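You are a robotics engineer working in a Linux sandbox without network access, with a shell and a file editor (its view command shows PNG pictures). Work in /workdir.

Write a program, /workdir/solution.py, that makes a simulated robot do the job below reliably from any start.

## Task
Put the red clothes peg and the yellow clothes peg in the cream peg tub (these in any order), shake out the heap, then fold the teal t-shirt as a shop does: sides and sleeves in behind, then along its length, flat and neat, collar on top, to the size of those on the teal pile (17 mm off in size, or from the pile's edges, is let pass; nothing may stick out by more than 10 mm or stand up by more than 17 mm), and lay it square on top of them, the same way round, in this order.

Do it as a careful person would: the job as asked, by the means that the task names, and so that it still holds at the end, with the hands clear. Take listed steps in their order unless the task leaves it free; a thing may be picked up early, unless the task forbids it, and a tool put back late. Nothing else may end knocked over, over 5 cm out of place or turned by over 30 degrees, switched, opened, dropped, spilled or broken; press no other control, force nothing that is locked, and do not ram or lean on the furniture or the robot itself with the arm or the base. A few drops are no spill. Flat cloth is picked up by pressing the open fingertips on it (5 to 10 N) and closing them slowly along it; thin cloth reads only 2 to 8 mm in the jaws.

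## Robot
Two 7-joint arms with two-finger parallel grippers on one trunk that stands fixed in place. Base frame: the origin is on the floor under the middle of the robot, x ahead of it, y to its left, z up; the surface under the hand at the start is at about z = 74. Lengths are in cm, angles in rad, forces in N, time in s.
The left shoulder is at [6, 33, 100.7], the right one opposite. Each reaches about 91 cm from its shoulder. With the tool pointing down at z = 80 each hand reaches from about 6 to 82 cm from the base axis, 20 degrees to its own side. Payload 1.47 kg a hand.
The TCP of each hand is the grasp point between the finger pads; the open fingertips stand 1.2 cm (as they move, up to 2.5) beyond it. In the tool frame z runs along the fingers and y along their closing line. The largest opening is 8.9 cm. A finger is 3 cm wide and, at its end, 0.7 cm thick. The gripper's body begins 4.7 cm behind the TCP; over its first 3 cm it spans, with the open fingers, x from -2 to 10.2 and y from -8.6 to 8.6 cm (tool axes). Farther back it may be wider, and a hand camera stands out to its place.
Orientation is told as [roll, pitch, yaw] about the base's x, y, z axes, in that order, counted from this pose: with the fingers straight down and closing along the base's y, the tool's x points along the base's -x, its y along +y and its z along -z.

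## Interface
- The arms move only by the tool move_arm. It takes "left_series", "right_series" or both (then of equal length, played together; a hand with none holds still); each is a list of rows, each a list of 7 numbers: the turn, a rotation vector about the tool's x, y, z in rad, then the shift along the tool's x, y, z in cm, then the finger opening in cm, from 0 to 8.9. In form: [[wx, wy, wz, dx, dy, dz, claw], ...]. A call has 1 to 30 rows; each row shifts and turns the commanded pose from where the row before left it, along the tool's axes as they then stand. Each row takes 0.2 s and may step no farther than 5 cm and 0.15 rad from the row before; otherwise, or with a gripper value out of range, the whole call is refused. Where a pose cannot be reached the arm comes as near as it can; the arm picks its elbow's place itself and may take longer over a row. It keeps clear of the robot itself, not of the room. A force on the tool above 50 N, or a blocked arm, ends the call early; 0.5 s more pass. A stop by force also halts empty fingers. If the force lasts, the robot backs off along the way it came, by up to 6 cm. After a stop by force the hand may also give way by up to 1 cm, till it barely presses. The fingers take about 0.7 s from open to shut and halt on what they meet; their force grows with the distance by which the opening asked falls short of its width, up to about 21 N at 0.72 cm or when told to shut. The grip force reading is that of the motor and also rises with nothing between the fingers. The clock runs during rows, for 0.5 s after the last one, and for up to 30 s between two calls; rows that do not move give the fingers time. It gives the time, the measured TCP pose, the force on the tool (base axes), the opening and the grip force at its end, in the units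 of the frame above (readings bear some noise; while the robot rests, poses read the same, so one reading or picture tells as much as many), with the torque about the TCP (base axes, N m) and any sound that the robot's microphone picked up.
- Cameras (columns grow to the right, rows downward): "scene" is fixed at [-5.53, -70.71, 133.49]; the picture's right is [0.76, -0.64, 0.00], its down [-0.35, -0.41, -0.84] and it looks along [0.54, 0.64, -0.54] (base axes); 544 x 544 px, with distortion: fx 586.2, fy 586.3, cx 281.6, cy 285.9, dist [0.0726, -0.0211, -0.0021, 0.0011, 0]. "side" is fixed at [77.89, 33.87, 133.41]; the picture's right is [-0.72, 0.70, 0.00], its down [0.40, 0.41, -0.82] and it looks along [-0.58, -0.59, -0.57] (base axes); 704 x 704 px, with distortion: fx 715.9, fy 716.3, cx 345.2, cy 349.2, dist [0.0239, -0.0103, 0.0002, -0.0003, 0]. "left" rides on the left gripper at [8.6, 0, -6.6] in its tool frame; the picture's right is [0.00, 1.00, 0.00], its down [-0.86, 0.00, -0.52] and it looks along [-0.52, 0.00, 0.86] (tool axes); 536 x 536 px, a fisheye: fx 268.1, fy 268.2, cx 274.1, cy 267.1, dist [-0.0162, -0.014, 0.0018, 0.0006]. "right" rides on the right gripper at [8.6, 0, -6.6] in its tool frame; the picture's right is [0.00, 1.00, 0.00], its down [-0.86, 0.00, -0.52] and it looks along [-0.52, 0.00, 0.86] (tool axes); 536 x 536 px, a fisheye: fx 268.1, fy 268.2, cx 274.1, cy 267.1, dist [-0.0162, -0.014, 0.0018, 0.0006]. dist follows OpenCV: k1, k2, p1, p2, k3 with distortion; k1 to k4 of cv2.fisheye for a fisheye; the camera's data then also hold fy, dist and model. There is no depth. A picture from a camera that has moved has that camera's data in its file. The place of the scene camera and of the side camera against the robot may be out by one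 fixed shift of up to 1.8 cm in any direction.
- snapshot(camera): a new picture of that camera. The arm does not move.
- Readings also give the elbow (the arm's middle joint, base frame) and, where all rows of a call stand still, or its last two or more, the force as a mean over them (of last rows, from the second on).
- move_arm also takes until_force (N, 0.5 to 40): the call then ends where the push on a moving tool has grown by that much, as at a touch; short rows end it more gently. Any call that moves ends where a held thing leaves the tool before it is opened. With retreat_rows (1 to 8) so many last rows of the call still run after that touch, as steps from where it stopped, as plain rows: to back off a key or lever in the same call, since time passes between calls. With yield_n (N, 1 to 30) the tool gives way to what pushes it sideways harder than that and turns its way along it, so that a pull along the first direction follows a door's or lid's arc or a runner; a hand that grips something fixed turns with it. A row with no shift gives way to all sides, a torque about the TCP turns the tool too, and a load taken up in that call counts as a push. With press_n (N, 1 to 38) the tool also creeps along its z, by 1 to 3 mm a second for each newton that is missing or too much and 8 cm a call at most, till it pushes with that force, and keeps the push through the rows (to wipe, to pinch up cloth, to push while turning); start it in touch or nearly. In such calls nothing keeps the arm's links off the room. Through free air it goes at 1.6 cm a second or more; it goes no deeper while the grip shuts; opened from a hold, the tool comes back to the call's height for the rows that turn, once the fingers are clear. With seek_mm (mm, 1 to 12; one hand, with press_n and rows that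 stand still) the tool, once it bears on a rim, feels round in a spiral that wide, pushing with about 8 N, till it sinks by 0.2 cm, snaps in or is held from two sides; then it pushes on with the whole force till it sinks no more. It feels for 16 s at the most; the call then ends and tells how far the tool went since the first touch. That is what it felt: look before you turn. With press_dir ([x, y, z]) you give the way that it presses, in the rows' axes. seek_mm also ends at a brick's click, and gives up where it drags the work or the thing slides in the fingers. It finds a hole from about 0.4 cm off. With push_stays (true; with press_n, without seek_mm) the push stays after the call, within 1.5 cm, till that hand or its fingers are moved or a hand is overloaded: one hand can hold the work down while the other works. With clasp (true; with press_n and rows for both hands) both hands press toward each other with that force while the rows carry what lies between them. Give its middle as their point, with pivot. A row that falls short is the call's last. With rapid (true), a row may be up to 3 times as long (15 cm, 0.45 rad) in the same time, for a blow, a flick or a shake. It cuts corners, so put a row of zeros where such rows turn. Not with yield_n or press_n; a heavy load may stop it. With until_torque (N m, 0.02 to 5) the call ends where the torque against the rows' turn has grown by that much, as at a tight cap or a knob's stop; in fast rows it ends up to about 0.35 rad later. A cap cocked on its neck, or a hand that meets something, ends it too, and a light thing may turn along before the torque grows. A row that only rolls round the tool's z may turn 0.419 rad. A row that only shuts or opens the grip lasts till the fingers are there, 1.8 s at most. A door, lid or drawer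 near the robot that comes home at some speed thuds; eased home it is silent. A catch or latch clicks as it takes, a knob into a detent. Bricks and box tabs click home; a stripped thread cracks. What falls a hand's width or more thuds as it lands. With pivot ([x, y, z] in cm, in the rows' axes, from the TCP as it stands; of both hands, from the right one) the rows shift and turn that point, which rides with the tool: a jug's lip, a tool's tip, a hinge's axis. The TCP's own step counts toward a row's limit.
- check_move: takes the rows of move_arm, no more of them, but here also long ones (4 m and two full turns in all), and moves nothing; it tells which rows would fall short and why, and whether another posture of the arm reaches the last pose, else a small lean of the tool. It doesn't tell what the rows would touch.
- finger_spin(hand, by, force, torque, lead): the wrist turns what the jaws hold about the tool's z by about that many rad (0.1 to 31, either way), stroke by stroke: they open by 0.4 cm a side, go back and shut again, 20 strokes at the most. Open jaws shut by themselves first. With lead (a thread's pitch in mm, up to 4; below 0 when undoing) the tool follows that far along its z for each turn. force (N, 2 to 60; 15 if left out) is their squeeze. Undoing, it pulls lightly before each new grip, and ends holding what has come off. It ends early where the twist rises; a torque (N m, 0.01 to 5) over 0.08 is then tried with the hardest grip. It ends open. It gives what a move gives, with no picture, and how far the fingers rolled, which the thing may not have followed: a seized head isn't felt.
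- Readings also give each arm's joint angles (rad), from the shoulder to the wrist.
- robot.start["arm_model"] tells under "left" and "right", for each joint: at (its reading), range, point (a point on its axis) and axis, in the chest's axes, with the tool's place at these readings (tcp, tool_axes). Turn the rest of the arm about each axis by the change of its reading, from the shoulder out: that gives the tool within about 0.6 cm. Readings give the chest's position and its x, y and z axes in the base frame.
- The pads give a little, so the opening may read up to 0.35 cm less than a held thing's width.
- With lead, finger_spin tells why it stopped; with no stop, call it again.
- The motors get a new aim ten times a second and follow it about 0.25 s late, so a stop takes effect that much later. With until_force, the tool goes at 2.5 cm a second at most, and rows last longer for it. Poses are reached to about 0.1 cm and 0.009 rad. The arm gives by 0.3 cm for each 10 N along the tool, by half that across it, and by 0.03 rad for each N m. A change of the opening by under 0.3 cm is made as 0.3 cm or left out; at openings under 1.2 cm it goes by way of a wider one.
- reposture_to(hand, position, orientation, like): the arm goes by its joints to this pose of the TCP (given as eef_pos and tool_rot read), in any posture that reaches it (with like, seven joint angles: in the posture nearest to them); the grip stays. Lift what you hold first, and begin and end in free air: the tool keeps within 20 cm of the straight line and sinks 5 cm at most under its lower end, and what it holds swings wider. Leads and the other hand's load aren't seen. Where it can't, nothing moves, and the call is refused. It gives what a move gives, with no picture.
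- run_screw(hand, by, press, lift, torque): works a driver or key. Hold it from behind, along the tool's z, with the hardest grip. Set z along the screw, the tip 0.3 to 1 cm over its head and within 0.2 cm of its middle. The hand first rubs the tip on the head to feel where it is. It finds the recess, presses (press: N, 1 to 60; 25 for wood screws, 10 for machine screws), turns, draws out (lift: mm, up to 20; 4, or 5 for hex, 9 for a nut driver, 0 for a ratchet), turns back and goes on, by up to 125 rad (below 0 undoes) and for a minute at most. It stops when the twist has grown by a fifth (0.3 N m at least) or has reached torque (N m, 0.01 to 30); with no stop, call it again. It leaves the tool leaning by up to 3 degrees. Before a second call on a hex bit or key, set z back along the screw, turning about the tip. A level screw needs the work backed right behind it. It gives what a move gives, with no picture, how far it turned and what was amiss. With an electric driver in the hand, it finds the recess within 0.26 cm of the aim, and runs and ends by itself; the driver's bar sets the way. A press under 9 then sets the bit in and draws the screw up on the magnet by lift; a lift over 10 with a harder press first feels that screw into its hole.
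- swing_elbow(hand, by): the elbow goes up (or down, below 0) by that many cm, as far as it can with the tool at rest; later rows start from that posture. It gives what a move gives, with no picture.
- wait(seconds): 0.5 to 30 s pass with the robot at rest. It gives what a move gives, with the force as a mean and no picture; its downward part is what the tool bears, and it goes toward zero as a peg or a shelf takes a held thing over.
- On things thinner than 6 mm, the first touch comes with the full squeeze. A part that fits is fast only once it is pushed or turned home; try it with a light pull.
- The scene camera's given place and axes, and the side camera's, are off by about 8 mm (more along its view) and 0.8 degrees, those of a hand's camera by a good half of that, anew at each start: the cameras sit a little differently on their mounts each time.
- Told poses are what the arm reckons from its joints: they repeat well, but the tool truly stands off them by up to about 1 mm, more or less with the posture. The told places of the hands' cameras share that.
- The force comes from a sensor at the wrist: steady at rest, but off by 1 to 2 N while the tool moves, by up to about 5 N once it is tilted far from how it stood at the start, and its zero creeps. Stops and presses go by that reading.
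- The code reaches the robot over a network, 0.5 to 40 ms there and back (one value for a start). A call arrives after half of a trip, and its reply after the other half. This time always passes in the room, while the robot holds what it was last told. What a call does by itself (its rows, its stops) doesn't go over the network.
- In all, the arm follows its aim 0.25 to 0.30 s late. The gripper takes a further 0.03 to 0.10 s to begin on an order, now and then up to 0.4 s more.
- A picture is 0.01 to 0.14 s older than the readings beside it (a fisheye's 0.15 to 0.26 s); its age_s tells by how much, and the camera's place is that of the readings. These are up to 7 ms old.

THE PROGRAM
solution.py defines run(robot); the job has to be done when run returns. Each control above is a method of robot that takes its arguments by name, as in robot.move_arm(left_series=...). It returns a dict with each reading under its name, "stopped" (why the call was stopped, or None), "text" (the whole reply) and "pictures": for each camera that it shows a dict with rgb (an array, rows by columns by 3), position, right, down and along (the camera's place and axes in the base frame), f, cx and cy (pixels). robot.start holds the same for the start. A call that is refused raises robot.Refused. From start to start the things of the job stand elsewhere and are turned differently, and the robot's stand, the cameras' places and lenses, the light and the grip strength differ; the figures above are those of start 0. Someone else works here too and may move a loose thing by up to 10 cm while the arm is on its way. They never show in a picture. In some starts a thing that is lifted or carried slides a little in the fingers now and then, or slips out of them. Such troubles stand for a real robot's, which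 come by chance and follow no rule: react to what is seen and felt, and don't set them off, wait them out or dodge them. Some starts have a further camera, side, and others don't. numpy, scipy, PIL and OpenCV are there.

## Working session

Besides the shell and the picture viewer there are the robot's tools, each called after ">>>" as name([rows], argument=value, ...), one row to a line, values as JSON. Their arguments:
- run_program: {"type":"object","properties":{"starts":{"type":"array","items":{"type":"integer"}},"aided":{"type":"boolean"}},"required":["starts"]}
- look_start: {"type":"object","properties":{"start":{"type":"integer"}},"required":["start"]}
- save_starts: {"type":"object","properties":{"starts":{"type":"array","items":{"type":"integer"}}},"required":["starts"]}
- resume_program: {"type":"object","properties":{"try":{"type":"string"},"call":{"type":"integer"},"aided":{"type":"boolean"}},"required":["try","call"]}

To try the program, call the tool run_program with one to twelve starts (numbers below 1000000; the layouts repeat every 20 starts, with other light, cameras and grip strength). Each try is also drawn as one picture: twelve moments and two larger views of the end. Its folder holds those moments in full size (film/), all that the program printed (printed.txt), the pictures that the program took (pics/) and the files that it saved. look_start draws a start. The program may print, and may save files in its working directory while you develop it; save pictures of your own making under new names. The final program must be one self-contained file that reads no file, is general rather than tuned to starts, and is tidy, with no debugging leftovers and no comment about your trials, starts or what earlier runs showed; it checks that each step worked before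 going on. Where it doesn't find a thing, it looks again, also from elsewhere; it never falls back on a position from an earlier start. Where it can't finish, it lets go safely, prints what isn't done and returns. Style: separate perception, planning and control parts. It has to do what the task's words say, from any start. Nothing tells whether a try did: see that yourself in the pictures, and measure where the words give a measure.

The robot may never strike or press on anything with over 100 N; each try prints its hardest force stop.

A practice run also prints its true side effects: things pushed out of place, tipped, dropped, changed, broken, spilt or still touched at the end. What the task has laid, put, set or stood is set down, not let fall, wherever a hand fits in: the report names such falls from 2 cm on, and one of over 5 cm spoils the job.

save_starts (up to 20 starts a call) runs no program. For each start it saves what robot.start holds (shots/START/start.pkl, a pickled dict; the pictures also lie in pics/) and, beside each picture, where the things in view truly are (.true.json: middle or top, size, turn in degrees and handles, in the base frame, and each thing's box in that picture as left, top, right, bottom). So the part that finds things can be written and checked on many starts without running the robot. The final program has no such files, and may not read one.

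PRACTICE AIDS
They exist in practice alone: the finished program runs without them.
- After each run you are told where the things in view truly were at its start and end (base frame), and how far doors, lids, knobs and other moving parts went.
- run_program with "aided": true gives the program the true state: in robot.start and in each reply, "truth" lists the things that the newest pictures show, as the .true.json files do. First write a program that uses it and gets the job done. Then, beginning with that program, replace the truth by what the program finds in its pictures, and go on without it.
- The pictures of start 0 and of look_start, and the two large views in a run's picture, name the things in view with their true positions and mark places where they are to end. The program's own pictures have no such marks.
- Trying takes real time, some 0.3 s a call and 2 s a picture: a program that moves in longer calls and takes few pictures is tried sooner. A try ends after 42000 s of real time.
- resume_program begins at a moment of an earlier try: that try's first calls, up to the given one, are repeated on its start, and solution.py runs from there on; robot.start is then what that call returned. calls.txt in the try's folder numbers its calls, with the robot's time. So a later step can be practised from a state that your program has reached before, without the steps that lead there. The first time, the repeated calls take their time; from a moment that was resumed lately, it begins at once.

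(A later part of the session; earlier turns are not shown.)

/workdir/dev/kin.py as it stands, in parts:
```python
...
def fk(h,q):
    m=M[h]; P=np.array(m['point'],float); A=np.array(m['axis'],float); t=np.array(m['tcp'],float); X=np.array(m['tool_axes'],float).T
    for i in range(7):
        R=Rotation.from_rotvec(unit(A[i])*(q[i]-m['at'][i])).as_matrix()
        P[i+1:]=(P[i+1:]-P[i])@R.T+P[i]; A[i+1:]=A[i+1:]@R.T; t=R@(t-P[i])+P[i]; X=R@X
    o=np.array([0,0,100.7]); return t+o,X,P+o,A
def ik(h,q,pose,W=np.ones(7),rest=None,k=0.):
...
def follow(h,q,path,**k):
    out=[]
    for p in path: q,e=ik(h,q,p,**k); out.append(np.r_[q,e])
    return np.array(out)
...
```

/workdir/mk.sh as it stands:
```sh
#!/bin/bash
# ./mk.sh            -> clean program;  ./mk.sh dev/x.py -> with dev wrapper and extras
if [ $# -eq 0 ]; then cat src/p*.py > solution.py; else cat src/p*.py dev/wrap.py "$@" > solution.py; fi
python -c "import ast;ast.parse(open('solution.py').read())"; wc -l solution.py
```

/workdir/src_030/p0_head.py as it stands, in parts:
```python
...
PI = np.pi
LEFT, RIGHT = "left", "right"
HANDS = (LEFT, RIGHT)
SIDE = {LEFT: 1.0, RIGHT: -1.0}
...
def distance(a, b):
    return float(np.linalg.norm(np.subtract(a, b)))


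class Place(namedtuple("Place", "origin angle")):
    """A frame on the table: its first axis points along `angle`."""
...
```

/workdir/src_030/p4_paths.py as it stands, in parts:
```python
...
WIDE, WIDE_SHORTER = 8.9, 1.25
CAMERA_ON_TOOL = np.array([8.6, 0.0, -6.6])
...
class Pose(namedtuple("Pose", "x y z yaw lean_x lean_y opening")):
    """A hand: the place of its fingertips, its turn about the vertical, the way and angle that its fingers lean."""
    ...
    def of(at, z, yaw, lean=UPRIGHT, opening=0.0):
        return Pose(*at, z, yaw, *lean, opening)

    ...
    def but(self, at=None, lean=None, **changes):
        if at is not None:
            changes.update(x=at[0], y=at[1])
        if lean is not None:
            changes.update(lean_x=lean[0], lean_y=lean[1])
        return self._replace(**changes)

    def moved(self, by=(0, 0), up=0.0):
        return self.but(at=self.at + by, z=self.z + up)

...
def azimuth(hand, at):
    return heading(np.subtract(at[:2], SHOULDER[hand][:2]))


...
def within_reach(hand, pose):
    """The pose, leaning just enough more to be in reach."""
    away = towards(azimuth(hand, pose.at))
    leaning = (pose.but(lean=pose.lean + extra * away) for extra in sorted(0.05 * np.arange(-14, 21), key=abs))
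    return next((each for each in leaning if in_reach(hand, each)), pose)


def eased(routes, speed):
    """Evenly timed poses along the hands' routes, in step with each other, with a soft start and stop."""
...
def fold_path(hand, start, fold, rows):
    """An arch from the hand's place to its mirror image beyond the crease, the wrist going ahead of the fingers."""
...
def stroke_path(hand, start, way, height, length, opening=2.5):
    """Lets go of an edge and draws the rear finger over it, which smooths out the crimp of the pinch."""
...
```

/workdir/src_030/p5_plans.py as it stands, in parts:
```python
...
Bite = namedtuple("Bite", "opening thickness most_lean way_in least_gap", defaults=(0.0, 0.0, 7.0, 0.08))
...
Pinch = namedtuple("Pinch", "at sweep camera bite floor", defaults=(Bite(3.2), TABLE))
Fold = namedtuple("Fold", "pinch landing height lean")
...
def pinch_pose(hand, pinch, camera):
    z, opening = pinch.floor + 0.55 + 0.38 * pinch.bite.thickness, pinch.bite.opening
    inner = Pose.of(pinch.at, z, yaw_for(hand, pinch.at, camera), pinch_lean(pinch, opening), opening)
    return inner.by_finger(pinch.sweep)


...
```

```bash
cd /workdir; grep -n "stopped in row\|out of reach" runs/030_start138/log.txt | cut -c1-700; echo; for r in runs/0{17,19,21,24,30}_start*; do n=${r##*start}; echo -n "$r L$((n%20)) : "; grep -B1 -A1 -m1 "> side_fold" $r/log.txt | tr '\n' ' ' | sed 's/> side_fold[^#]*#/#/' | cut -c1-260; echo; done
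```

```text
28:#26 t=28.5 rt=7 n=6 put_peg_away/set_peg_down R[52.5, -44.0, 77.9] F[0.2, 0.2, 0.5] g1.48 e[20, -37, 127] until_force=3 stopped in row 6 (right hand): the force on the tool changed by as much as was asked; the  
44:#42 t=49.8 rt=9 n=6 put_peg_away/set_peg_down R[52.6, -47.2, 78.0] F[0.1, 0.1, 0.3] g1.48 e[21, -37, 126] until_force=3 stopped in row 6 (right hand): the force on the tool changed by as much as was asked; the  
59:#58 t=80.4 rt=302 n=29 spread_out/shake_out L[44.2, 14.8, 115.5] F[-0.4, -2.7, -0.2] g0.43 e[7, 33, 130] R[37.4, -27.6, 115.5] F[0.6, 2.6, -0.1] g0.49 e[-2, -37, 129] until_force=3 stopped in row 27 (left hand): the force on the tool changed by as much as was asked; the  
98:#107 t=147.7 rt=7 n=8 fold/fold_over L[66.5, -1.4, 84.8] F[0.0, -0.5, 1.3] g2.99 j[0.3,1.0,0.5,1.0,-0.4,1.2,0.5] R[39.0, 9.9, 85.2] F[1.3, 0.0, 1.5] g2.99 j[0.6,0.4,0.3,1.9,-0.2,0.9,1.2] stopped in row 7 (right hand): the arm was blocked; the commanded pose is now the measured the left forearm leant on something, up to 19 N | stops so far: 1
100:#108 t=150.0 rt=7 n=5 put_down L[66.8, -1.4, 89.6] F[0.0, -0.7, 3.2] g3.51 e[32, 24, 113] R[39.0, 10.4, 89.7] F[-0.1, 0.9, 2.3] g3.48 e[17, -24, 127] stopped in row 5 (left hand): the arm was blocked (arm near the other arm); the commanded  stops so far: 2
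101:#109 t=151.9 rt=5 n=5 - L[66.7, -1.2, 94.7] F[0.0, -0.2, 0.1] g3.51 e[32, 22, 111] R[38.9, 10.1, 97.0] F[0.4, 0.1, -0.3] g3.48 e[15, -25, 128]  left hand out of reach, approached as far as the arm can: row 5 (row 5: the arm would meet the other arm; short by 2.0 cm and 0.0 rad) | stops so far: 2

runs/017_start100 L0 :    > lying ('dn', 'FLAT', 31.2, array([67.8, -1.8]), 0.031)    #82 t=110.2 rt=20 n=8 fold/fold_over L[66.0, 13.9, 76.9] F[-0.1, -0.1, 0.1] g2.96 e[30, 27, 118] R[33.7, 20.4, 77.1] F[-0.5, -0.6, 0.1] g2.96 e[21, -16, 119]   

runs/017_start102 L2 :    > lying ('dn', 'FLAT', 29.7, array([68.25, -7.2 ]), -0.101)    #83 t=111.0 rt=19 n=8 fold/fold_over L[68.7, 8.2, 77.1] F[-0.1, -0.3, 0.4] g3.04 e[32, 25, 114] R[37.9, 18.9, 77.1] F[-0.5, -0.1, 0.5] g2.96 e[23, -16, 119]   

runs/017_start103 L3 :    > lying ('dn', 'FLAT', 29.8, array([68.4, -4.5]), -0.059)    #94 t=131.9 rt=25 n=17 fold/fold_over L[68.1, 10.3, 77.1] F[-0.2, 0.0, 0.2] g2.96 e[31, 25, 115] R[37.0, 20.1, 77.0] F[0.1, 0.0, 0.0] g3.0 e[20, -14, 119]   

runs/017_start104 L4 :    > lying ('dn', 'FLAT', 31.0, array([67.88, -2.4 ]), -0.029)    #82 t=114.9 rt=42 n=8 fold/fold_over L[67.2, 13.0, 77.0] F[-0.1, -0.2, 0.2] g3.01 e[30, 25, 117] R[37.7, 20.9, 76.9] F[0.1, 0.2, 0.2] g2.94 e[20, -13, 118]   

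runs/017_start106 L6 :    > lying ('dn', 'FLAT', 31.2, array([67.5 , -1.65]), 0.024)    #82 t=112.1 rt=23 n=8 fold/fold_over L[65.8, 13.7, 77.0] F[-0.1, 0.0, 0.6] g2.99 e[30, 27, 118] R[34.4, 20.6, 77.0] F[0.4, 0.1, -0.2] g2.97 e[22, -15, 119]   

runs/017_start107 L7 :    > lying ('dn', 'FLAT', 30.2, array([67.2 , -1.88]), 0.021)    #81 t=107.5 rt=22 n=8 fold/fold_over L[65.6, 13.2, 77.0] F[-0.1, 0.4, 0.0] g3.0 e[29, 25, 118] R[35.0, 19.2, 76.9] F[-0.3, -0.1, 0.3] g2.96 e[22, -16, 120]   

runs/017_start109 L9 :    > lying ('dn', 'FLAT', 30.9, array([67.95, -2.4 ]), -0.012)    #95 t=130.2 rt=14 n=8 fold/fold_over L[66.9, 13.0, 77.0] F[0.6, 0.1, 0.2] g2.96 e[29, 25, 117] R[34.9, 20.8, 76.9] F[0.2, 0.0, 0.5] g2.96 e[20, -14, 119]   

runs/017_start110 L10 :    > lying ('dn', 'FLAT', 30.3, array([68.7 , -1.65]), 0.056)    #94 t=128.8 rt=16 n=8 fold/fold_over L[66.5, 13.4, 77.0] F[0.0, 0.2, 0.3] g3.04 e[29, 25, 118] R[34.2, 19.6, 77.0] F[-0.4, 0.0, 0.4] g2.96 e[20, -15, 120]   

runs/017_start112 L12 :    > lying ('dn', 'FLAT', 30.3, array([67.65, -2.55]), 0.014)    #94 t=132.4 rt=27 n=8 fold/fold_over L[66.5, 12.6, 77.0] F[-0.1, -0.4, 0.2] g3.0 e[29, 25, 117] R[34.3, 20.4, 77.0] F[0.2, -0.2, 0.1] g3.04 e[20, -15, 119]   

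runs/017_start113 L13 :    > lying ('dn', 'FLAT', 30.2, array([67.27, -9.23]), -0.129)    #97 t=131.8 rt=27 n=8 fold/fold_over L[68.4, 5.7, 77.0] F[0.2, 0.2, 0.0] g2.96 e[33, 26, 112] R[38.0, 17.4, 77.0] F[0.5, -0.2, 0.2] g3.04 e[21, -16, 120]   

runs/017_start118 L18 :    > lying ('dn', 'FLAT', 30.3, array([ 67.88, -12.6 ]), -0.146)    #121 t=172.4 rt=41 n=8 fold/fold_over L[69.5, 2.7, 77.1] F[-0.3, 0.0, 0.2] g2.99 e[34, 25, 108] R[40.3, 15.3, 77.1] F[0.2, -0.6, 0.1] g2.99 e[23, -18, 120]   

runs/017_start119 L19 :    > lying ('dn', 'FLAT', 31.2, array([68.02, -1.95]), 0.028)    #82 t=111.6 rt=22 n=8 fold/fold_over L[66.4, 13.9, 77.1] F[0.3, 0.0, 0.0] g3.04 e[29, 25, 118] R[34.3, 20.5, 76.9] F[-0.1, 0.2, 0.0] g3.01 e[22, -15, 119]   

runs/019_start101 L1 :    > lying ('dn', 'FLAT', 30.0, array([67.35, -2.1 ]), 0.052)    #81 t=113.1 rt=43 n=8 fold/fold_over L[65.3, 13.2, 77.1] F[-0.3, 0.1, 0.6] g2.99 e[29, 25, 118] R[35.3, 17.5, 77.0] F[-0.4, 0.0, 1.1] g2.97 e[22, -17, 121]   

runs/019_start102 L2 :    > lying ('dn', 'FLAT', 31.4, array([68.17, -7.35]), -0.106)    #82 t=112.7 rt=59 n=8 fold/fold_over L[68.2, 8.4, 76.9] F[0.3, -0.2, 0.1] g3.04 e[32, 26, 114] R[39.9, 18.0, 76.9] F[0.2, 0.1, 0.1] g3.04 e[23, -17, 118]   

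runs/019_start104 L4 :    > lying ('dn', 'FLAT', 30.9, array([67.65, -1.65]), 0.024)    #83 t=115.8 rt=120 n=8 fold/fold_over L[66.0, 13.5, 77.0] F[0.0, -0.2, -0.2] g3.04 e[29, 27, 118] R[37.6, 17.6, 77.0] F[-0.4, 0.3, 2.1] g2.94 e[22, -17, 120]   

runs/019_start105 L5 :    > lying ('dn', 'FLAT', 31.1, array([67.72, -2.48]), -0.003)    #80 t=105.6 rt=31 n=8 fold/fold_over L[67.0, 13.2, 77.1] F[0.4, -0.5, 0.1] g2.94 e[30, 27, 117] R[38.8, 17.4, 76.9] F[-0.8, 0.0, 1.7] g3.01 e[19, -15, 120]   

runs/019_start108 L8 :    > lying ('dn', 'FLAT', 30.5, array([68.03, -4.28]), -0.011)    #94 t=128.4 rt=42 n=8 fold/fold_over L[67.1, 10.6, 76.9] F[0.2, -0.4, 0.2] g2.97 e[31, 26, 116] R[35.9, 17.8, 76.9] F[0.3, -0.3, 0.3] g3.0 e[20, -16, 120]   

runs/019_start111 L11 :    > lying ('dn', 'FLAT', 30.2, array([68.32, -7.13]), -0.047)    #95 t=129.6 rt=48 n=8 fold/fold_over L[67.9, 8.1, 77.0] F[0.2, 0.0, -0.1] g3.04 e[31, 24, 114] R[36.7, 17.5, 76.9] F[0.1, -0.6, 0.4] g2.94 e[21, -16, 120]   

runs/019_start112 L12 :    > lying ('dn', 'FLAT', 29.3, array([68.03, -2.18]), -0.009)    #95 t=130.2 rt=49 n=8 fold/fold_over L[66.9, 12.2, 77.0] F[0.0, -0.3, -0.3] g3.0 e[30, 25, 117] R[35.3, 20.4, 76.9] F[-0.3, -0.3, 0.4] g3.04 e[20, -14, 119]   

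runs/019_start113 L13 :    > lying ('dn', 'FLAT', 29.8, array([67.8 , -9.53]), -0.143)    #97 t=131.9 rt=44 n=8 fold/fold_over L[69.0, 5.6, 77.1] F[0.2, 0.2, 0.1] g2.96 e[33, 26, 111] R[39.1, 17.6, 77.0] F[0.3, 0.1, 0.3] g3.04 e[22, -16, 120]   

runs/019_start114 L14 :    > lying ('dn', 'FLAT', 29.6, array([67.57, -2.17]), 0.004)    #118 t=162.4 rt=33 n=8 fold/fold_over L[66.1, 12.1, 77.1] F[-1.1, 0.2, 0.1] g2.96 e[30, 27, 117] R[35.2, 20.2, 77.1] F[-0.5, -0.1, 0.1] g2.99 e[21, -15, 119]   

runs/019_start115 L15 :    > lying ('dn', 'FLAT', 29.7, array([67.8, -1.8]), 0.016)    #81 t=109.7 rt=101 n=8 fold/fold_over L[66.0, 13.6, 77.0] F[-0.1, 0.3, 0.1] g3.0 e[30, 27, 118] R[33.6, 20.5, 77.0] F[0.0, 0.0, -0.3] g3.04 e[21, -16, 119]   

runs/019_start116 L16 :    > lying ('dn', 'FLAT', 30.0, array([68.47, -1.95]), 0.005)    #94 t=131.9 rt=41 n=8 fold/fold_over L[67.0, 12.6, 77.0] F[-0.1, 0.2, -0.3] g3.0 e[30, 26, 117] R[35.3, 20.6, 77.0] F[-0.2, 0.0, -0.1] g3.0 e[20, -14, 119]   

runs/019_start117 L17 :    > lying ('dn', 'FLAT', 30.3, array([67.42, -3.  ]), 0.017)    #80 t=109.4 rt=44 n=8 fold/fold_over L[65.9, 12.0, 77.0] F[0.1, 0.3, 0.6] g2.99 e[29, 24, 117] R[33.8, 17.7, 76.9] F[0.1, -0.1, 0.1] g3.04 e[18, -15, 121]   

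runs/021_start100 L0 :    > lying ('dn', 'FLAT', 29.0, array([69.  , -1.88]), 0.011)    #82 t=109.1 rt=54 n=8 fold/fold_over L[68.1, 13.1, 77.0] F[-0.1, 0.1, 0.1] g2.96 e[31, 27, 116] R[38.7, 19.6, 76.9] F[-0.6, -0.6, -0.1] g2.96 e[23, -16, 118]   

runs/021_start101 L1 :    > lying ('dn', 'FLAT', 30.4, array([68.78, -1.95]), -0.009)    #81 t=111.6 rt=25 n=8 fold/fold_over L[68.2, 13.4, 76.9] F[-0.2, 0.3, 0.5] g2.97 e[30, 25, 116] R[36.7, 20.8, 77.0] F[-0.4, -0.1, 0.4] g3.04 e[22, -15, 118]   

runs/021_start102 L2 :    > lying ('dn', 'FLAT', 31.0, array([68.47, -7.12]), -0.095)    #82 t=109.3 rt=49 n=8 fold/fold_over L[69.0, 8.6, 76.9] F[0.2, -0.3, 0.3] g2.96 e[32, 25, 113] R[41.6, 15.4, 77.1] F[-0.1, 0.5, 0.3] g3.0 e[24, -18, 119]  the right wrist leant on something, up 

runs/021_start104 L4 :    > lying ('dn', 'FLAT', 29.4, array([67.28, -2.55]), 0.037)    #82 t=108.3 rt=19 n=8 fold/fold_over L[65.7, 12.3, 77.0] F[0.0, -0.3, -0.2] g3.04 e[29, 25, 118] R[35.7, 18.0, 76.9] F[-0.5, 0.1, 0.1] g3.01 e[19, -15, 121]   

runs/021_start105 L5 :    > lying ('dn', 'FLAT', 30.5, array([67.58, -2.93]), 0.023)    #81 t=109.1 rt=24 n=8 fold/fold_over L[66.3, 12.0, 77.0] F[-0.3, 0.0, -0.2] g2.94 e[30, 27, 117] R[35.0, 19.3, 77.1] F[0.0, 0.2, 0.7] g2.94 e[21, -16, 120]   

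runs/021_start108 L8 :    > lying ('dn', 'FLAT', 29.1, array([68.62, -4.8 ]), -0.029)    #94 t=124.3 rt=23 n=8 fold/fold_over L[68.0, 9.6, 76.9] F[0.1, 0.3, -0.2] g3.05 e[31, 26, 115] R[36.9, 18.6, 76.9] F[0.3, -0.3, 0.1] g2.97 e[21, -15, 120]   

runs/021_start109 L9 :    > lying ('dn', 'FLAT', 30.9, array([68.25, -2.85]), 0.018)    #94 t=125.1 rt=27 n=8 fold/fold_over L[66.7, 12.4, 77.0] F[0.1, -0.1, 0.0] g2.96 e[30, 27, 117] R[36.2, 17.4, 77.0] F[-0.1, 0.6, 1.5] g3.04 e[20, -16, 121]   

runs/021_start110 L10 :    > lying ('dn', 'FLAT', 30.6, array([67.88, -2.25]), -0.003)    #94 t=128.5 rt=21 n=17 fold/fold_over L[66.6, 13.0, 77.0] F[-0.1, 0.4, 0.4] g3.0 e[29, 25, 117] R[35.7, 20.5, 77.0] F[-0.2, 0.2, 0.3] g3.04 e[21, -15, 119]   

runs/021_start111 L11 :    > lying ('dn', 'FLAT', 29.8, array([67.88, -6.98]), -0.112)    #94 t=128.4 rt=23 n=8 fold/fold_over L[68.2, 8.0, 77.0] F[0.0, 0.2, 0.0] g3.01 e[31, 25, 114] R[38.3, 15.5, 77.1] F[-0.1, -0.2, 0.8] g2.94 e[21, -17, 121]   

runs/021_start112 L12 :    > lying ('dn', 'FLAT', 29.4, array([68.7 , -1.95]), 0.011)    #95 t=130.1 rt=18 n=8 fold/fold_over L[67.5, 13.0, 77.0] F[-0.2, -0.1, 0.0] g2.96 e[30, 25, 117] R[35.5, 20.6, 76.9] F[-0.1, 0.0, 0.1] g2.96 e[20, -14, 119]   

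runs/021_start113 L13 :    > lying ('dn', 'FLAT', 30.6, array([67.8 , -8.85]), -0.115)    #97 t=128.7 rt=36 n=8 fold/fold_over L[68.4, 6.1, 77.0] F[0.2, 0.2, 0.0] g2.96 e[33, 27, 112] R[36.9, 17.0, 77.0] F[0.5, 0.0, -0.2] g3.04 e[21, -16, 121]   

runs/021_start117 L17 :    > lying ('dn', 'FLAT', 30.0, array([67.72, -2.7 ]), 0.014)    #81 t=107.6 rt=29 n=8 fold/fold_over L[66.2, 12.4, 76.9] F[0.1, 0.3, 0.5] g3.04 e[29, 24, 117] R[35.6, 19.2, 77.0] F[-0.1, 0.5, 0.6] g3.04 e[22, -16, 119]   

runs/024_start100 L0 :    > lying ('dn', 'FLAT', 29.7, array([67.65, -1.95]), 0.045)    #83 t=106.8 rt=30 n=8 fold/fold_over L[65.5, 13.1, 77.0] F[0.1, 0.0, 0.5] g2.96 e[29, 25, 118] R[35.0, 19.5, 77.0] F[-0.5, -0.7, 0.0] g3.0 e[22, -16, 119]   

runs/024_start101 L1 :    > lying ('dn', 'FLAT', 31.2, array([67.72, -1.65]), 0.022)    #81 t=104.1 rt=68 n=8 fold/fold_over L[66.0, 14.0, 76.9] F[-0.3, 0.0, 0.2] g3.04 e[29, 26, 118] R[37.2, 17.8, 77.0] F[0.0, 0.2, -0.1] g3.04 e[22, -17, 120]   

runs/024_start102 L2 :    > lying ('dn', 'FLAT', 31.2, array([67.5 , -7.13]), -0.075)    #82 t=111.6 rt=45 n=8 fold/fold_over L[67.5, 8.7, 77.0] F[0.2, -0.4, 0.0] g3.0 e[31, 25, 115] R[39.2, 15.0, 77.1] F[-0.2, -0.5, 1.9] g3.04 e[23, -19, 120]   

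runs/024_start104 L4 :    > lying ('dn', 'FLAT', 29.7, array([67.65, -2.4 ]), 0.052)    #83 t=110.0 rt=38 n=8 fold/fold_over L[66.4, 12.5, 77.1] F[-0.2, -0.3, 0.3] g3.01 e[30, 26, 117] R[38.0, 17.3, 77.0] F[-0.1, -0.4, 0.8] g3.01 e[22, -17, 120]   

runs/024_start105 L5 :    > lying ('dn', 'FLAT', 30.2, array([67.5 , -3.08]), 0.008)    #80 t=107.2 rt=55 n=8 fold/fold_over L[66.0, 12.1, 77.0] F[0.4, -0.4, 0.5] g2.94 e[30, 27, 117] R[34.2, 19.2, 76.9] F[-0.1, -0.1, 0.4] g2.94 e[18, -14, 120]   

runs/024_start108 L8 :    > lying ('dn', 'FLAT', 30.0, array([68.62, -4.35]), -0.027)    #95 t=126.2 rt=97 n=8 fold/fold_over L[67.8, 10.7, 77.1] F[0.0, 0.2, 0.0] g3.0 e[30, 24, 116] R[36.3, 19.6, 77.0] F[0.1, 0.1, 0.3] g3.0 e[21, -15, 119]   

runs/024_start109 L9 :    > lying ('dn', 'FLAT', 30.8, array([68.47, -2.48]), 0.02)    #95 t=134.3 rt=66 n=8 fold/fold_over L[66.7, 12.7, 77.0] F[0.3, 0.0, -0.1] g2.99 e[30, 26, 117] R[34.1, 20.0, 77.1] F[0.1, 0.5, 0.2] g2.99 e[20, -15, 120]   

runs/024_start110 L10 :    > lying ('dn', 'FLAT', 29.6, array([68.4 , -2.17]), 0.001)    #94 t=126.0 rt=73 n=8 fold/fold_over L[67.5, 12.3, 77.0] F[-0.1, 0.4, 0.4] g2.96 e[30, 26, 116] R[35.6, 19.8, 77.1] F[-0.4, -0.4, 0.6] g2.96 e[20, -15, 120]   

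runs/024_start111 L11 :    > lying ('dn', 'FLAT', 29.8, array([67.65, -6.3 ]), -0.044)    #107 t=152.1 rt=74 n=8 fold/fold_over L[67.2, 8.7, 77.1] F[0.0, 0.0, -0.2] g3.01 e[30, 23, 115] R[35.9, 18.4, 77.1] F[0.0, 0.2, 0.5] g2.94 e[21, -16, 120]   

runs/024_start112 L12 :    > lying ('dn', 'FLAT', 29.6, array([68.55, -2.48]), 0.027)    #94 t=128.8 rt=64 n=8 fold/fold_over L[67.5, 12.3, 77.0] F[-0.2, -0.4, 0.0] g3.0 e[30, 25, 116] R[34.9, 19.6, 77.0] F[0.1, 0.0, 0.6] g3.04 e[20, -15, 120]   

runs/024_start113 L13 :    > lying ('dn', 'FLAT', 30.7, array([ 69.38, -12.08]), -0.124)    #97 t=129.2 rt=57 n=8 fold/fold_over L[70.0, 3.2, 77.1] F[0.9, 0.1, 0.2] g2.99 e[33, 24, 108] R[39.7, 15.4, 77.0] F[0.3, -0.3, 0.0] g2.99 e[22, -17, 120]   

runs/024_start117 L17 :    > lying ('dn', 'FLAT', 30.9, array([68.17, -2.7 ]), -0.007)    #80 t=109.8 rt=34 n=8 fold/fold_over L[67.1, 12.9, 77.1] F[-0.1, -0.3, 0.3] g2.99 e[29, 24, 117] R[35.6, 20.2, 77.0] F[0.1, 0.0, 0.4] g3.04 e[19, -14, 119]   

runs/030_start120 L0 :    > lying ('dn', 'FLAT', 30.8, array([68.02, -1.58]), 0.035)    #82 t=107.7 rt=20 n=8 fold/fold_over L[66.3, 13.8, 77.0] F[-0.5, 0.4, 0.1] g2.95 j[0.2,0.8,0.1,1.5,-0.1,0.9,0.4] R[34.4, 20.9, 77.1] F[0.0, 0.1, 0.3] g3.0 j[0.8,0.8,0.4,1.6,-0.4,0.9,1.3]   

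runs/030_start122 L2 :    > lying ('dn', 'FLAT', 31.2, array([67.88, -6.67]), -0.057)    #82 t=109.9 rt=15 n=8 fold/fold_over L[67.8, 8.7, 77.0] F[-0.1, -0.2, 0.6] g3.0 j[0.2,0.9,0.3,1.3,-0.3,1.0,0.4] R[38.9, 14.8, 76.9] F[-0.5, 0.3, 0.6] g2.96 j[0.6,0.7,0.4,1.8,-0.3,0.8,1.2]   

runs/030_start123 L3 :    > lying ('dn', 'FLAT', 30.3, array([68.4, -3.6]), 0.023)    #119 t=171.9 rt=14 n=8 fold/fold_over L[66.7, 11.4, 77.0] F[0.4, 0.5, 0.1] g2.96 j[0.3,0.8,0.0,1.4,-0.0,0.9,0.4] R[31.1, 13.4, 77.0] F[0.6, -0.2, 0.3] g3.03 j[0.6,0.5,0.4,2.0,-0.4,0.7,1.3]   

runs/030_start126 L6 :    > lying ('dn', 'FLAT', 30.2, array([68.03, -1.28]), 0.038)    #81 t=110.8 rt=17 n=8 fold/fold_over L[66.4, 13.6, 76.9] F[-0.3, 0.0, -0.2] g3.04 j[0.3,0.8,0.0,1.5,-0.0,0.9,0.4] R[33.8, 20.2, 77.0] F[-0.1, 0.1, 0.3] g3.01 j[0.8,0.7,0.4,1.6,-0.4,0.8,1.3]   

runs/030_start127 L7 :    > lying ('dn', 'FLAT', 30.8, array([68.47, -1.58]), 0.024)    #82 t=107.7 rt=23 n=8 fold/fold_over L[67.0, 13.6, 76.9] F[0.1, 0.0, 0.1] g2.96 j[0.3,0.8,-0.0,1.4,0.0,0.9,0.3] R[37.2, 17.6, 77.0] F[0.0, 0.3, 0.6] g3.0 j[0.7,0.7,0.4,1.7,-0.3,0.8,1.2]   

runs/030_start132 L12 :    > lying ('dn', 'FLAT', 30.0, array([68.7 , -1.95]), 0.031)    #95 t=128.5 rt=18 n=8 fold/fold_over L[67.2, 12.4, 77.1] F[-0.2, 0.1, 0.1] g2.95 j[0.3,0.8,-0.0,1.4,0.0,0.9,0.3] R[34.2, 18.2, 77.0] F[0.3, 0.3, 0.1] g3.05 j[0.8,0.7,0.2,1.7,-0.2,0.8,1.2]   

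runs/030_start133 L13 :    > lying ('dn', 'FLAT', 30.4, array([69.3, -9.9]), -0.094)    #95 t=131.3 rt=40 n=8 fold/fold_over L[69.1, 5.5, 77.0] F[0.2, -0.5, 0.0] g3.0 j[0.2,1.0,0.3,1.1,-0.3,1.1,0.5] R[38.4, 17.0, 77.0] F[-0.2, -0.1, 0.0] g2.96 j[0.8,0.7,0.3,1.7,-0.2,0.8,1.2]   

runs/030_start134 L14 :    > lying ('dn', 'FLAT', 29.4, array([69.22, -2.1 ]), 0.009)    #94 t=124.2 rt=28 n=8 fold/fold_over L[68.0, 13.4, 77.1] F[-0.5, -0.2, 0.4] g2.95 j[0.2,0.9,0.2,1.4,-0.2,0.9,0.4] R[36.1, 19.2, 76.9] F[-0.3, -0.3, -0.3] g3.05 j[0.8,0.7,0.2,1.6,-0.2,0.8,1.2]   

runs/030_start135 L15 :    > lying ('dn', 'FLAT', 30.6, array([68.4, -1.5]), 0.049)    #81 t=108.5 rt=21 n=8 fold/fold_over L[66.3, 13.8, 77.0] F[0.0, -0.1, 0.4] g2.96 j[0.2,0.8,0.1,1.5,-0.1,0.9,0.4] R[31.7, 16.4, 76.9] F[0.7, 0.0, 0.0] g3.03 j[0.7,0.6,0.4,1.9,-0.4,0.7,1.3]   

runs/030_start136 L16 :    > lying ('dn', 'FLAT', 29.4, array([68.55, -2.4 ]), 0.011)    #94 t=127.8 rt=27 n=8 fold/fold_over L[67.2, 11.9, 77.0] F[-0.1, -0.1, -0.3] g2.96 j[0.3,0.8,-0.0,1.4,0.0,0.9,0.3] R[35.0, 19.9, 76.8] F[-0.5, 0.6, 0.2] g2.93 j[0.9,0.7,0.2,1.6,-0.2,0.8,1.2]   

runs/030_start138 L18 :    > lying ('dn', 'FLAT', 29.5, array([ 67.42, -11.7 ]), -0.152)    #107 t=147.7 rt=7 n=8 fold/fold_over L[66.5, -1.4, 84.8] F[0.0, -0.5, 1.3] g2.99 j[0.3,1.0,0.5,1.0,-0.4,1.2,0.5] R[39.0, 9.9, 85.2] F[1.3, 0.0, 1.5] g2.99 j[0.6,0.4,0.3,1.9,-0.2,0.9,1.2] stopp

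runs/030_start139 L19 :    > lying ('dn', 'FLAT', 29.4, array([68.55, -1.8 ]), 0.032)    #81 t=107.6 rt=14 n=8 fold/fold_over L[66.7, 12.9, 77.1] F[0.1, -0.3, 0.1] g3.0 j[0.3,0.8,-0.0,1.4,0.0,0.9,0.3] R[34.5, 19.9, 77.0] F[0.1, -0.3, -0.4] g2.96 j[1.0,0.7,0.1,1.7,-0.1,0.8,1.1]   
```

```bash
cd /workdir; cat dev/dry4.py; cat dev/mock.py; wc -l dev/kin*.py; cat dev/kin.py
```

```text
def fake(job, kind, place, printed=False):
    half = [(0, 15.9), (26.5, 16), (25.5, 18.5), (32, 22.5), (40.3, 12.5), (43.5, 5.3), (42.3, 2.7)]
    poly = np.array(half + [(42, 0)] + [(v, -u) for v, u in half[::-1]], np.float32)
    s = Silhouette.__new__(Silhouette); v = TopView.__new__(TopView); v.cell = .15; v.corner = np.array([12., -42.])
    x, y = np.meshgrid(np.arange(12, 84, .15), np.arange(-42, 42, .15), indexing='ij'); v.points = np.stack([x, y], -1)
    m = np.zeros(x.shape, np.uint8); cv2.fillPoly(m, [np.round(v.cells(place.world(poly))[:, ::-1]).astype(np.int32)], 1); m = m > 0
    a, c = np.moveaxis(place.local(v.points), -1, 0)
    m &= {'flat': a > -9, 'flap': a < 31, 'short': a < 22, 'f1': c > -9.3, 'f2': abs(c) < 9.3, 'packet': (abs(c) < 9.3) & (a > 21.8), 'far': (abs(c) < 9.3) & (a < 21.8), 'rope': abs(c) < 4}[kind]
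    s.view = v; s.outline = v.outline(m); s.points = v.points[m]; s.field = np.clip(v.depth(m) / OUTLINE_PLAY, -1, 1)
    s.printed = v.points[m & (abs(a - 20) < 1.5) & (abs(c - 2.6) < 2) & printed]
    return s
_look = Job.look_at_shirt
Arms.holding = lambda s: [h for h in HANDS if s.aim[h].opening == 0]
Proxy.close_ups = False
_out = Proxy.outside
Proxy.outside = lambda s, t: _out(s, t) if t == 'carry_packet' and not os.getcwd().startswith('/tmp/mock') else None
_play = Arms.play
def _dry_play(s, paths, **o):
    if 'press_n' in o and s.aim[LEFT].z > 80: o.pop('press_n')
    return _play(s, paths, **o)
Arms.play = _dry_play
Arms.gap = (lambda g: lambda s, h: .7 if getattr(s, 'aim', {}).get(h) is not None and s.aim[h].opening == 0 else g(s, h))(Arms.gap)
def main(p):
    job = Job(p); job.look_at_board(); job.board_home = job.board; job.look_at_shirt()
    lane = job.workspace.lane; shirt = Place(lane.world([68.2, 0]), lane.angle + PI); log('lane', lane)
    seen = fake(job, 'far', Place(lane.world([69, 0]), lane.angle + PI))
    job.look_at_shirt = lambda: (_look(job), seen)[1]
    def fold(self): self.fold_over(length_fold(fake(job, 'f2', shirt), shirt), 14, 5)
    fold(job)
    job.stack(seen, shirt)
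    job.take_off_pile()
BUDGET = 1200
import os,sys,pickle,numpy as np
from scipy.spatial.transform import Rotation as R
src=open('/workdir/solution.py').read()
class Refused(Exception): pass
class Mock:
    Refused=Refused
    def __init__(s):
        s.start=pickle.load(open('/workdir/shots/0/start.pkl','rb')); s.r={k:v for k,v in s.start.items() if k!='pictures'}; s.r['stopped']=None; s.r['text']=''
        s.pic={h:pickle.load(open(f'/workdir/runs/011_start0/v_t4_right.pkl' if h=='right' else '/workdir/runs/007_start0/v_flat_left.pkl','rb')) for h in ('left','right')}
        s.pic['right']=pickle.load(open('/workdir/runs/008_start1/v_b0_right.pkl','rb'))
    def move_arm(s,**k):
        D=np.diag([-1.,1,-1]); s.r=dict(s.r)
        for h in ('left','right'):
            rows=k.get(h+'_series')
            if rows is None: continue
            assert 1<=len(rows)<=30
            A=R.from_euler('xyz',s.r[h+'_tool_rot']).as_matrix()@D; p=np.array(s.r[h+'_eef_pos'])
            m=3 if k.get('rapid') else 1
            for r in rows:
                if np.linalg.norm(r[:3])>.15*m or np.linalg.norm(r[3:6])>5*m or not 0<=r[6]<=8.9: raise Refused(str(np.round(r,2)))
                p=p+A@r[3:6]; A=A@R.from_rotvec(r[:3]).as_matrix()
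            s.r[h+'_eef_pos']=p.tolist(); s.r[h+'_tool_rot']=R.from_matrix(A@D).as_euler('xyz').tolist(); s.r[h+'_finger_gap']=round(max(r[6],.3),2)
        s.r['time']=round(s.r['time']+.2*len(rows or k['left_series'])+.5,1)
        return s.r
    def reposture_to(s,**k): return s.r
    def check_move(s,**k): return dict(text='ok')
    def snapshot(s,camera): return dict(pictures={camera:s.pic[camera]})
for n in sys.argv[1:]:
    os.makedirs(f'/tmp/mock_start{n}',exist_ok=True); os.chdir(f'/tmp/mock_start{n}')
    g={}; exec(compile(src,'solution.py','exec'),g); g['calibrate_mount']=lambda s:np.zeros(6)
    g['run'](Mock())
  33 dev/kin.py
  15 dev/kin2.py
   9 dev/kin3.py
  57 total
import pickle,numpy as np
exec(open('/workdir/solution.py').read().split('# ======================= dev')[0])
np.set_printoptions(precision=2,suppress=True,linewidth=200)
M=pickle.load(open('/workdir/shots/0/start.pkl','rb'))['arm_model']
def fk(h,q):
    m=M[h]; P=np.array(m['point'],float); A=np.array(m['axis'],float); t=np.array(m['tcp'],float); X=np.array(m['tool_axes'],float).T
    for i in range(7):
        R=Rotation.from_rotvec(unit(A[i])*(q[i]-m['at'][i])).as_matrix()
        P[i+1:]=(P[i+1:]-P[i])@R.T+P[i]; A[i+1:]=A[i+1:]@R.T; t=R@(t-P[i])+P[i]; X=R@X
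    o=np.array([0,0,100.7]); return t+o,X,P+o,A
def ik(h,q,pose,W=np.ones(7),rest=None,k=0.):
    q=np.array(q,float); rg=np.array(M[h]['range'])
    for it in range(30):
        t,X,P,A=fk(h,q); e=np.r_[(pose.tcp-t)/100,Rotation.from_matrix(pose.axes@X.T).as_rotvec()]
        if np.abs(e).max()<3e-4: break
        J=np.vstack([np.cross(A,(t-P)/100).T,A.T])*W
        Jp=J.T@np.linalg.inv(J@J.T+1e-4*np.eye(6)); d=Jp@e
        if rest is not None and it<1: d+=k*(np.eye(7)-Jp@J)@((rest-q)/W)
        q=np.clip(q+W*d*min(1,.3/np.abs(d).max()),rg[:,0],rg[:,1])
    return q,np.abs(e).max()
def follow(h,q,path,**k):
    out=[]
    for p in path: q,e=ik(h,q,p,**k); out.append(np.r_[q,e])
    return np.array(out)
if __name__=='__main__':
    for h,q in (('left',[2.6,0.9,-1.5,2.4,3.1,0.8,-2.1]),('left',[1.7,-1.2,-1.4,2.7,1.2,0.4,-2.5]),('left',[1.6,-0.4,-0.8,2.9,0.6,0.2,-3.0]),('right',[1.5,-1.0,-1.4,2.7,1.1,0.6,-2.4])):
        t,X,P,A=fk(h,q); print(h,t,'f',X[:,2],'elbow',P[3],'W',P[4],'j7',P[6])
    h='left'
    p=Pinch(np.array([29.5,-2+SIDE[h]*6.3]),np.array([0,-SIDE[h]]),np.array([-1.,0]),4.8,81,1.1)
    s=pinch_pose(h,p,p.camera); c=closing_path(s,p)
    L=tuple((a, max(z, 85 + k), t, b) for k, (a, z, t, b) in enumerate(LIFTING))
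    o=follow(h,[1.0,-0.3,-0.3,2.8,0.2,0.5,-2.5],[s]+c); print(o)
    o=follow(h,[1.6,-0.4,-0.8,2.9,0.6,0.2,-3.0],eased({h:[c[-1]]+packet_route(Place(np.array([29.5,-2]),0),13,L)[h]},11)[h]); print(o[::3],o[-1])
```

```bash
cd /workdir; grep -h "leant\|near the other arm\|meet the other" runs/0{15,17,19,21,24,30}_start*/log.txt | cut -c1-420 | head -20; grep -l "leant" runs/0{15,17,19,21,24,30}_start*/log.txt; ./mk.sh >/dev/null; python - <<'E'
exec(open('/workdir/dev/kin.py').read().split("if __name__")[0])
for h,q in (('left',[0.3,1.0,0.5,1.0,-0.4,1.2,0.5]),('right',[0.6,0.4,0.3,1.9,-0.2,0.9,1.2])):
    t,X,P,A=fk(h,q); print(h,t); print(P); print(A)
E
```

```text
#93 t=130.1 rt=109 n=17 turn_round/take_up L[33.0, -13.6, 115.4] F[0.4, 0.1, -0.6] g0.32 R[61.1, -14.1, 115.8] F[0.3, 0.6, -1.3] g0.35  left hand out of reach, approached as far as the arm can: row 16 (row 16: the arm would meet the other arm; short by 0.4 cm and 0.017 rad)
#95 t=130.9 rt=33 n=13 turn_round/lay_down L[33.1, -13.7, 115.3] F[0.1, -0.1, -0.5] g0.32 R[61.1, -14.6, 115.6] F[-0.1, 0.3, -0.9] g0.35  left hand out of reach, approached as far as the arm can: row 1 (row 1: the arm would meet the other arm; short by 0.4 cm and 0.0 rad)
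#93 t=131.2 rt=309 n=17 turn_round/take_up L[33.6, -13.1, 114.9] F[0.3, 0.3, -0.4] g0.36 R[61.2, -14.2, 115.3] F[-0.4, -0.2, 0.4] g0.36  left hand out of reach, approached as far as the arm can: row 15 (row 15: the arm would meet the other arm; short by 0.3 cm and 0.0 rad)
#107 t=149.0 rt=29 n=13 turn_round/lay_down L[32.8, -14.0, 116.3] F[0.2, -0.1, 0.0] g0.39 R[61.1, -14.6, 116.0] F[-0.4, -0.2, -0.8] g0.36  left hand out of reach, approached as far as the arm can: row 1 (row 1: the arm would meet the other arm; short by 0.4 cm and 0.0 rad)
#121 t=168.8 rt=49 n=13 turn_round/lay_down L[32.8, -17.9, 112.6] F[0.2, 0.1, -0.4] g0.33 R[61.3, -18.6, 110.2] F[-0.2, -0.3, -0.4] g0.36  left hand out of reach, approached as far as the arm can: row 4 (row 4: the arm would meet the other arm; short by 2.5 cm and 0.0 rad)
#71 t=98.6 rt=48 n=13 turn_round/lay_down L[32.8, -15.9, 114.9] F[0.3, -0.2, -0.8] g0.32 R[61.1, -17.7, 113.6] F[0.1, -0.1, 0.0] g0.29  left hand out of reach, approached as far as the arm can: row 3 (row 3: the arm would meet the other arm; short by 2.0 cm and 0.0 rad)
#93 t=130.2 rt=9 n=8 lay_by_hem/take_up L[39.0, -9.9, 88.2] F[0.4, -0.4, -0.2] g3.64 R[65.3, -10.2, 86.3] F[-0.1, -0.3, -0.2] g3.64  left hand out of reach, approached as far as the arm can: row 5 (row 5: the arm would meet the other arm; short by 2.5 cm and 0.0 rad)
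#94 t=131.3 rt=4 n=5 spread_out/put_down L[39.0, -9.9, 88.8] F[0.2, -0.4, -0.2] g3.64 R[65.3, -10.2, 87.3] F[0.3, -0.1, -0.2] g3.64  left hand out of reach, approached as far as the arm can: row 3 (row 3: the arm would meet the other arm; short by 0.4 cm and 0.0 rad)
#71 t=94.3 rt=33 n=13 turn_round/lay_down L[32.7, -16.8, 114.3] F[0.1, 0.0, -0.5] g0.36 R[61.1, -17.6, 113.6] F[-0.4, -0.4, 0.0] g0.32  left hand out of reach, approached as far as the arm can: row 3 (row 3: the arm would meet the other arm; short by 1.1 cm and 0.0 rad)
#181 t=302.7 rt=146 n=16 turn_round/take_up L[33.9, -12.7, 114.5] F[0.0, 0.3, -0.1] g0.32 R[61.1, -14.8, 115.2] F[-0.3, -0.2, -0.1] g0.29  left hand out of reach, approached as far as the arm can: row 14 (row 14: the arm would meet the other arm; short by 0.7 cm and 0.017 rad)
#69 t=100.3 rt=124 n=15 turn_round/take_up L[33.0, -13.8, 116.1] F[0.1, -0.3, -0.4] g0.24 R[61.0, -14.1, 116.3] F[0.1, 0.1, -0.5] g0.24  left hand out of reach, approached as far as the arm can: row 15 (row 15: the arm would meet the other arm; short by 0.5 cm and 0.017 rad)
#71 t=101.2 rt=25 n=13 turn_round/lay_down L[33.0, -14.0, 116.0] F[0.1, -0.2, -0.2] g0.24 R[61.0, -14.6, 116.0] F[-0.1, 0.0, -0.3] g0.24  left hand out of reach, approached as far as the arm can: row 1 (row 1: the arm would meet the other arm; short by 0.3 cm and 0.0 rad)
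#93 t=129.0 rt=112 n=17 turn_round/take_up L[33.4, -13.2, 115.7] F[0.1, 0.1, -0.5] g0.32 R[61.0, -14.0, 115.9] F[0.1, 0.0, 0.0] g0.28  left hand out of reach, approached as far as the arm can: row 16 (row 16: the arm would meet the other arm; short by 0.5 cm and 0.017 rad)
#95 t=130.0 rt=22 n=13 turn_round/lay_down L[33.3, -13.4, 115.4] F[0.1, 0.2, -0.5] g0.32 R[61.0, -14.6, 115.6] F[0.2, -0.1, -0.5] g0.28  left hand out of reach, approached as far as the arm can: row 1 (row 1: the arm would meet the other arm; short by 0.3 cm and 0.0 rad)
#205 t=327.0 rt=16 n=7 lay_by_hem/take_up L[39.4, 1.2, 84.3] F[-0.4, 0.2, -1.0] g6.08 R[54.3, -0.7, 81.4] F[1.8, 0.2, 0.0] g6.12 stopped in row 4 (right hand): the force on the tool passed its limit at 65 N (the reading left hand out of reach, approached as far as the arm can: row 3 (row 3: the arm would meet the other arm; short by 5.6 cm and 0.0 rad) | right hand out of reach, approached as far as the arm can: row 
#82 t=109.3 rt=49 n=8 fold/fold_over L[69.0, 8.6, 76.9] F[0.2, -0.3, 0.3] g2.96 e[32, 25, 113] R[41.6, 15.4, 77.1] F[-0.1, 0.5, 0.3] g3.0 e[24, -18, 119]  the right wrist leant on something, up to 11 N
#107 t=147.7 rt=7 n=8 fold/fold_over L[66.5, -1.4, 84.8] F[0.0, -0.5, 1.3] g2.99 j[0.3,1.0,0.5,1.0,-0.4,1.2,0.5] R[39.0, 9.9, 85.2] F[1.3, 0.0, 1.5] g2.99 j[0.6,0.4,0.3,1.9,-0.2,0.9,1.2] stopped in row 7 (right hand): the arm was blocked; the commanded pose is now the measured the left forearm leant on something, up to 19 N | stops so far: 1
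#108 t=150.0 rt=7 n=5 put_down L[66.8, -1.4, 89.6] F[0.0, -0.7, 3.2] g3.51 e[32, 24, 113] R[39.0, 10.4, 89.7] F[-0.1, 0.9, 2.3] g3.48 e[17, -24, 127] stopped in row 5 (left hand): the arm was blocked (arm near the other arm); the commanded  stops so far: 2
#109 t=151.9 rt=5 n=5 - L[66.7, -1.2, 94.7] F[0.0, -0.2, 0.1] g3.51 e[32, 22, 111] R[38.9, 10.1, 97.0] F[0.4, 0.1, -0.3] g3.48 e[15, -25, 128]  left hand out of reach, approached as far as the arm can: row 5 (row 5: the arm would meet the other arm; short by 2.0 cm and 0.0 rad) | stops so far: 2
runs/021_start102/log.txt
runs/030_start138/log.txt
left [64.66 -4.72 83.61]
[[  6.    33.   100.7 ]
 [  6.    33.   100.7 ]
 [ 29.55  25.72 116.53]
 [ 31.19  22.58 112.66]
 [ 58.98   1.63 107.99]
 [ 58.98   1.63 107.99]
 [ 64.66  -3.93  98.57]]
[[ 0.    0.   -1.  ]
 [ 0.3   0.96  0.  ]
 [-0.8   0.25 -0.54]
 [ 0.51  0.76 -0.4 ]
 [-0.7   0.64  0.33]
 [ 0.66  0.75 -0.04]
 [-0.    0.05  1.  ]]
right [41.03  7.53 84.38]
[[  6.   -33.   100.7 ]
 [  6.   -33.   100.7 ]
 [ 15.42 -26.56 127.69]
 [ 18.36 -22.66 125.74]
 [ 36.69   2.38 109.3 ]
 [ 36.69   2.38 109.3 ]
 [ 40.86   8.3   99.33]]
[[ 0.    0.    1.  ]
 [-0.56  0.83  0.  ]
 [ 0.32  0.22  0.92]
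 [-0.76  0.63  0.12]
 [ 0.43  0.63 -0.65]
 [-0.85  0.53 -0.04]
 [ 0.01 -0.05 -1.  ]]
```

```bash
cd /workdir; cat > dev/clear.py <<'E'
exec(open('/workdir/dev/kin.py').read().split("if __name__")[0])
def bones(h,q):
    t,X,P,A=fk(h,q); tips=t+2.45*X[:,2]; top=tips-27.1*X[:,2]; cam=t+X@CAMERA_ON_TOOL
    def seg(a,b): return np.linspace(a,b,max(2,int(distance(a,b)/1.)))
    return np.vstack([seg(P[0],P[2]),seg(P[2],P[3]),seg(P[3],P[4]),seg(P[4],top),seg(top-4*X[:,2],t-5*X[:,2])])
def clearance(paths,q0):
    qs={h:follow(h,q0[h],paths[h]) for h in HANDS}; out=[]
    for a,b in zip(qs[LEFT],qs[RIGHT]):
        A,B=bones(LEFT,a[:7]),bones(RIGHT,b[:7]); out.append(np.linalg.norm(A[:,None]-B,axis=-1).min())
    return np.array(out),{h:qs[h][-1,:7] for h in HANDS}
def looks(y):
    p={h:Pose.of((45,y+SIDE[h]*13),109.5,PI,opening=WIDE) for h in HANDS}
    q={h:ik(h,[-SIDE[h]*azimuth(h,p[h].at),0,0,1.7,0,1.5,SIDE[h]*(-azimuth(h,p[h].at))],p[h])[0] for h in HANDS}
    return p,q
def case(L,R,ang,y,ways,leanR=0,leanL=0,side=-1):
    shirt=Place(np.zeros(2),PI+ang); inward=-side*shirt.across
    far,near=(LEFT,RIGHT) if side<0 else (RIGHT,LEFT)
    at={far:np.array(L)+1.5*inward,near:np.array(R)+1.5*inward}
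    p,q=looks(y); routes={}; starts={}
    for h in HANDS:
        pin=Pinch(at[h],inward,-shirt.along,Bite(3.0)); s=pinch_pose(h,pin,pin.camera)
        s=s.but(lean=s.lean-shirt.along*(leanR if h==near else leanL)); starts[h]=within_reach(h,s)
        routes[h]=[p[h]]+[within_reach(h,s.moved(a*inward,u)) for a,u in ways[h==near]]+[starts[h]]
    e=eased(routes,8); c,q=clearance(e,q)
    paths={}
    for h in HANDS:
        pin=Pinch(at[h],inward,-shirt.along,Bite(3.0)); d=10 if h==far else 21
        f=Fold(pin,at[h]+inward*d,1.3,0.2 if h==far else .6); st=starts[h].but(at=at[h],opening=0)
        paths[h]=fold_path(h,st,f,20)
        paths[h]+=stroke_path(h,paths[h][-1],inward,1.3,2)
    c2,q=clearance(paths,q)
    p2,_=looks(y); e=eased({h:[paths[h][-1],paths[h][-1].but(z=88),p2[h]] for h in HANDS},8); c3,q=clearance(e,q)
    return round(c.min(),1),round(c.argmin()/len(c),2),round(c[-1],1),round(c2.min(),1),int(c2.argmin()),round(c3.min(),1)
CASES={'138 HIT':((68.3,2.0),(40.3,15.0),-.152,-7.8),'021_102 HIT':((69,8.6),(41.6,15.4),-.095,-4.5),'118':((69.5,2.7),(40.3,15.3),-.146,-8),'024_113':((70,3.2),(39.7,15.4),-.124,-7),'133':((69.1,5.5),(38.4,17),-.094,-6),'019_102':((68.2,8.4),(39.9,18),-.106,-4.5),'021_100':((68.1,13.1),(38.7,19.6),.01,-2),'120':((66.3,13.8),(34.4,20.9),.03,-2)}
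if __name__=='__main__':
    old=[(7,8),(0,3)]
    for name,opt in dict(old=dict(ways=(old,old)),farstraight=dict(ways=([(0,8),(0,3)],old)),low=dict(ways=([(0,8),(0,3)],[(11,6),(1,3)])),lean2=dict(ways=([(0,8),(0,3)],[(11,6),(1,3)]),leanR=.2),lean35=dict(ways=([(0,8),(0,3)],[(11,6),(1,3)]),leanR=.35),leanL=dict(ways=([(0,8),(0,3)],[(11,6),(1,3)]),leanL=.3)).items():
        print(name)
        for k,c in CASES.items(): print('  ',k,*case(*c,**opt))
E
python dev/clear.py
```

```text
old
   138 HIT 1.2 0.79 2.3 3.7 0 16.5
   021_102 HIT 3.9 0.77 4.6 6.4 0 19.0
   118 1.2 0.79 1.8 4.1 0 17.1
   024_113 1.7 0.79 2.1 4.6 0 17.6
   133 2.6 0.76 3.8 4.8 0 17.7
   019_102 2.9 0.73 4.5 5.0 0 17.4
   021_100 4.5 0.72 6.0 6.5 0 18.4
   120 5.9 0.67 8.2 8.1 0 19.0
farstraight
   138 HIT 1.1 0.79 2.2 3.6 0 16.4
   021_102 HIT 3.9 0.81 4.4 6.2 0 18.9
   118 1.1 0.79 1.7 3.9 0 17.0
   024_113 1.6 0.82 2.0 4.4 0 17.5
   133 2.6 0.79 3.7 4.6 0 17.6
   019_102 3.3 0.79 4.4 4.8 0 17.3
   021_100 4.8 0.78 5.9 6.3 0 18.3
   120 6.8 0.76 8.1 8.0 0 18.9
low
   138 HIT 1.8 0.82 2.2 3.6 0 16.4
   021_102 HIT 4.4 0.91 4.4 6.2 0 18.9
   118 1.7 0.88 1.7 3.9 0 17.0
   024_113 2.0 0.94 2.0 4.4 0 17.5
   133 3.1 0.79 3.7 4.6 0 17.6
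   019_102 3.7 0.79 4.4 4.8 0 17.3
   021_100 5.2 0.79 5.9 6.3 0 18.3
   120 7.2 0.79 8.1 8.0 0 18.9
lean2
   138 HIT 4.3 0.79 4.9 5.5 0 16.4
   021_102 HIT 7.1 0.78 7.4 8.3 0 18.9
   118 4.1 0.82 4.3 6.0 0 17.0
   024_113 4.5 0.85 4.5 6.4 0 17.5
   133 5.9 0.79 6.6 6.8 0 17.6
   019_102 6.5 0.79 7.5 7.2 0 17.3
   021_100 8.5 0.79 9.3 9.1 0 18.3
   120 10.7 0.79 11.8 11.0 0 18.9
lean35
   138 HIT 6.8 0.79 7.6 7.3 0 16.4
   021_102 HIT 9.6 0.78 10.2 10.2 0 18.9
   118 6.2 0.79 6.8 7.8 0 17.0
   024_113 6.6 0.79 7.0 8.3 0 17.5
   133 8.4 0.79 9.4 8.8 0 17.6
   019_102 9.3 0.79 10.4 9.4 0 17.3
   021_100 11.5 0.79 12.5 11.5 0 18.2
   120 13.3 0.79 13.7 13.2 1 18.9
leanL
   138 HIT 1.4 0.79 2.4 2.7 0 16.6
   021_102 HIT 2.7 0.97 2.7 5.1 0 19.0
   118 1.6 0.79 2.4 3.0 0 17.1
   024_113 2.0 0.79 2.7 3.6 0 17.7
   133 2.8 0.79 3.7 4.1 0 17.8
   019_102 2.1 0.79 2.8 3.7 0 17.4
   021_100 3.3 0.79 3.8 4.9 0 18.5
   120 5.2 0.79 6.1 6.5 0 19.1
```

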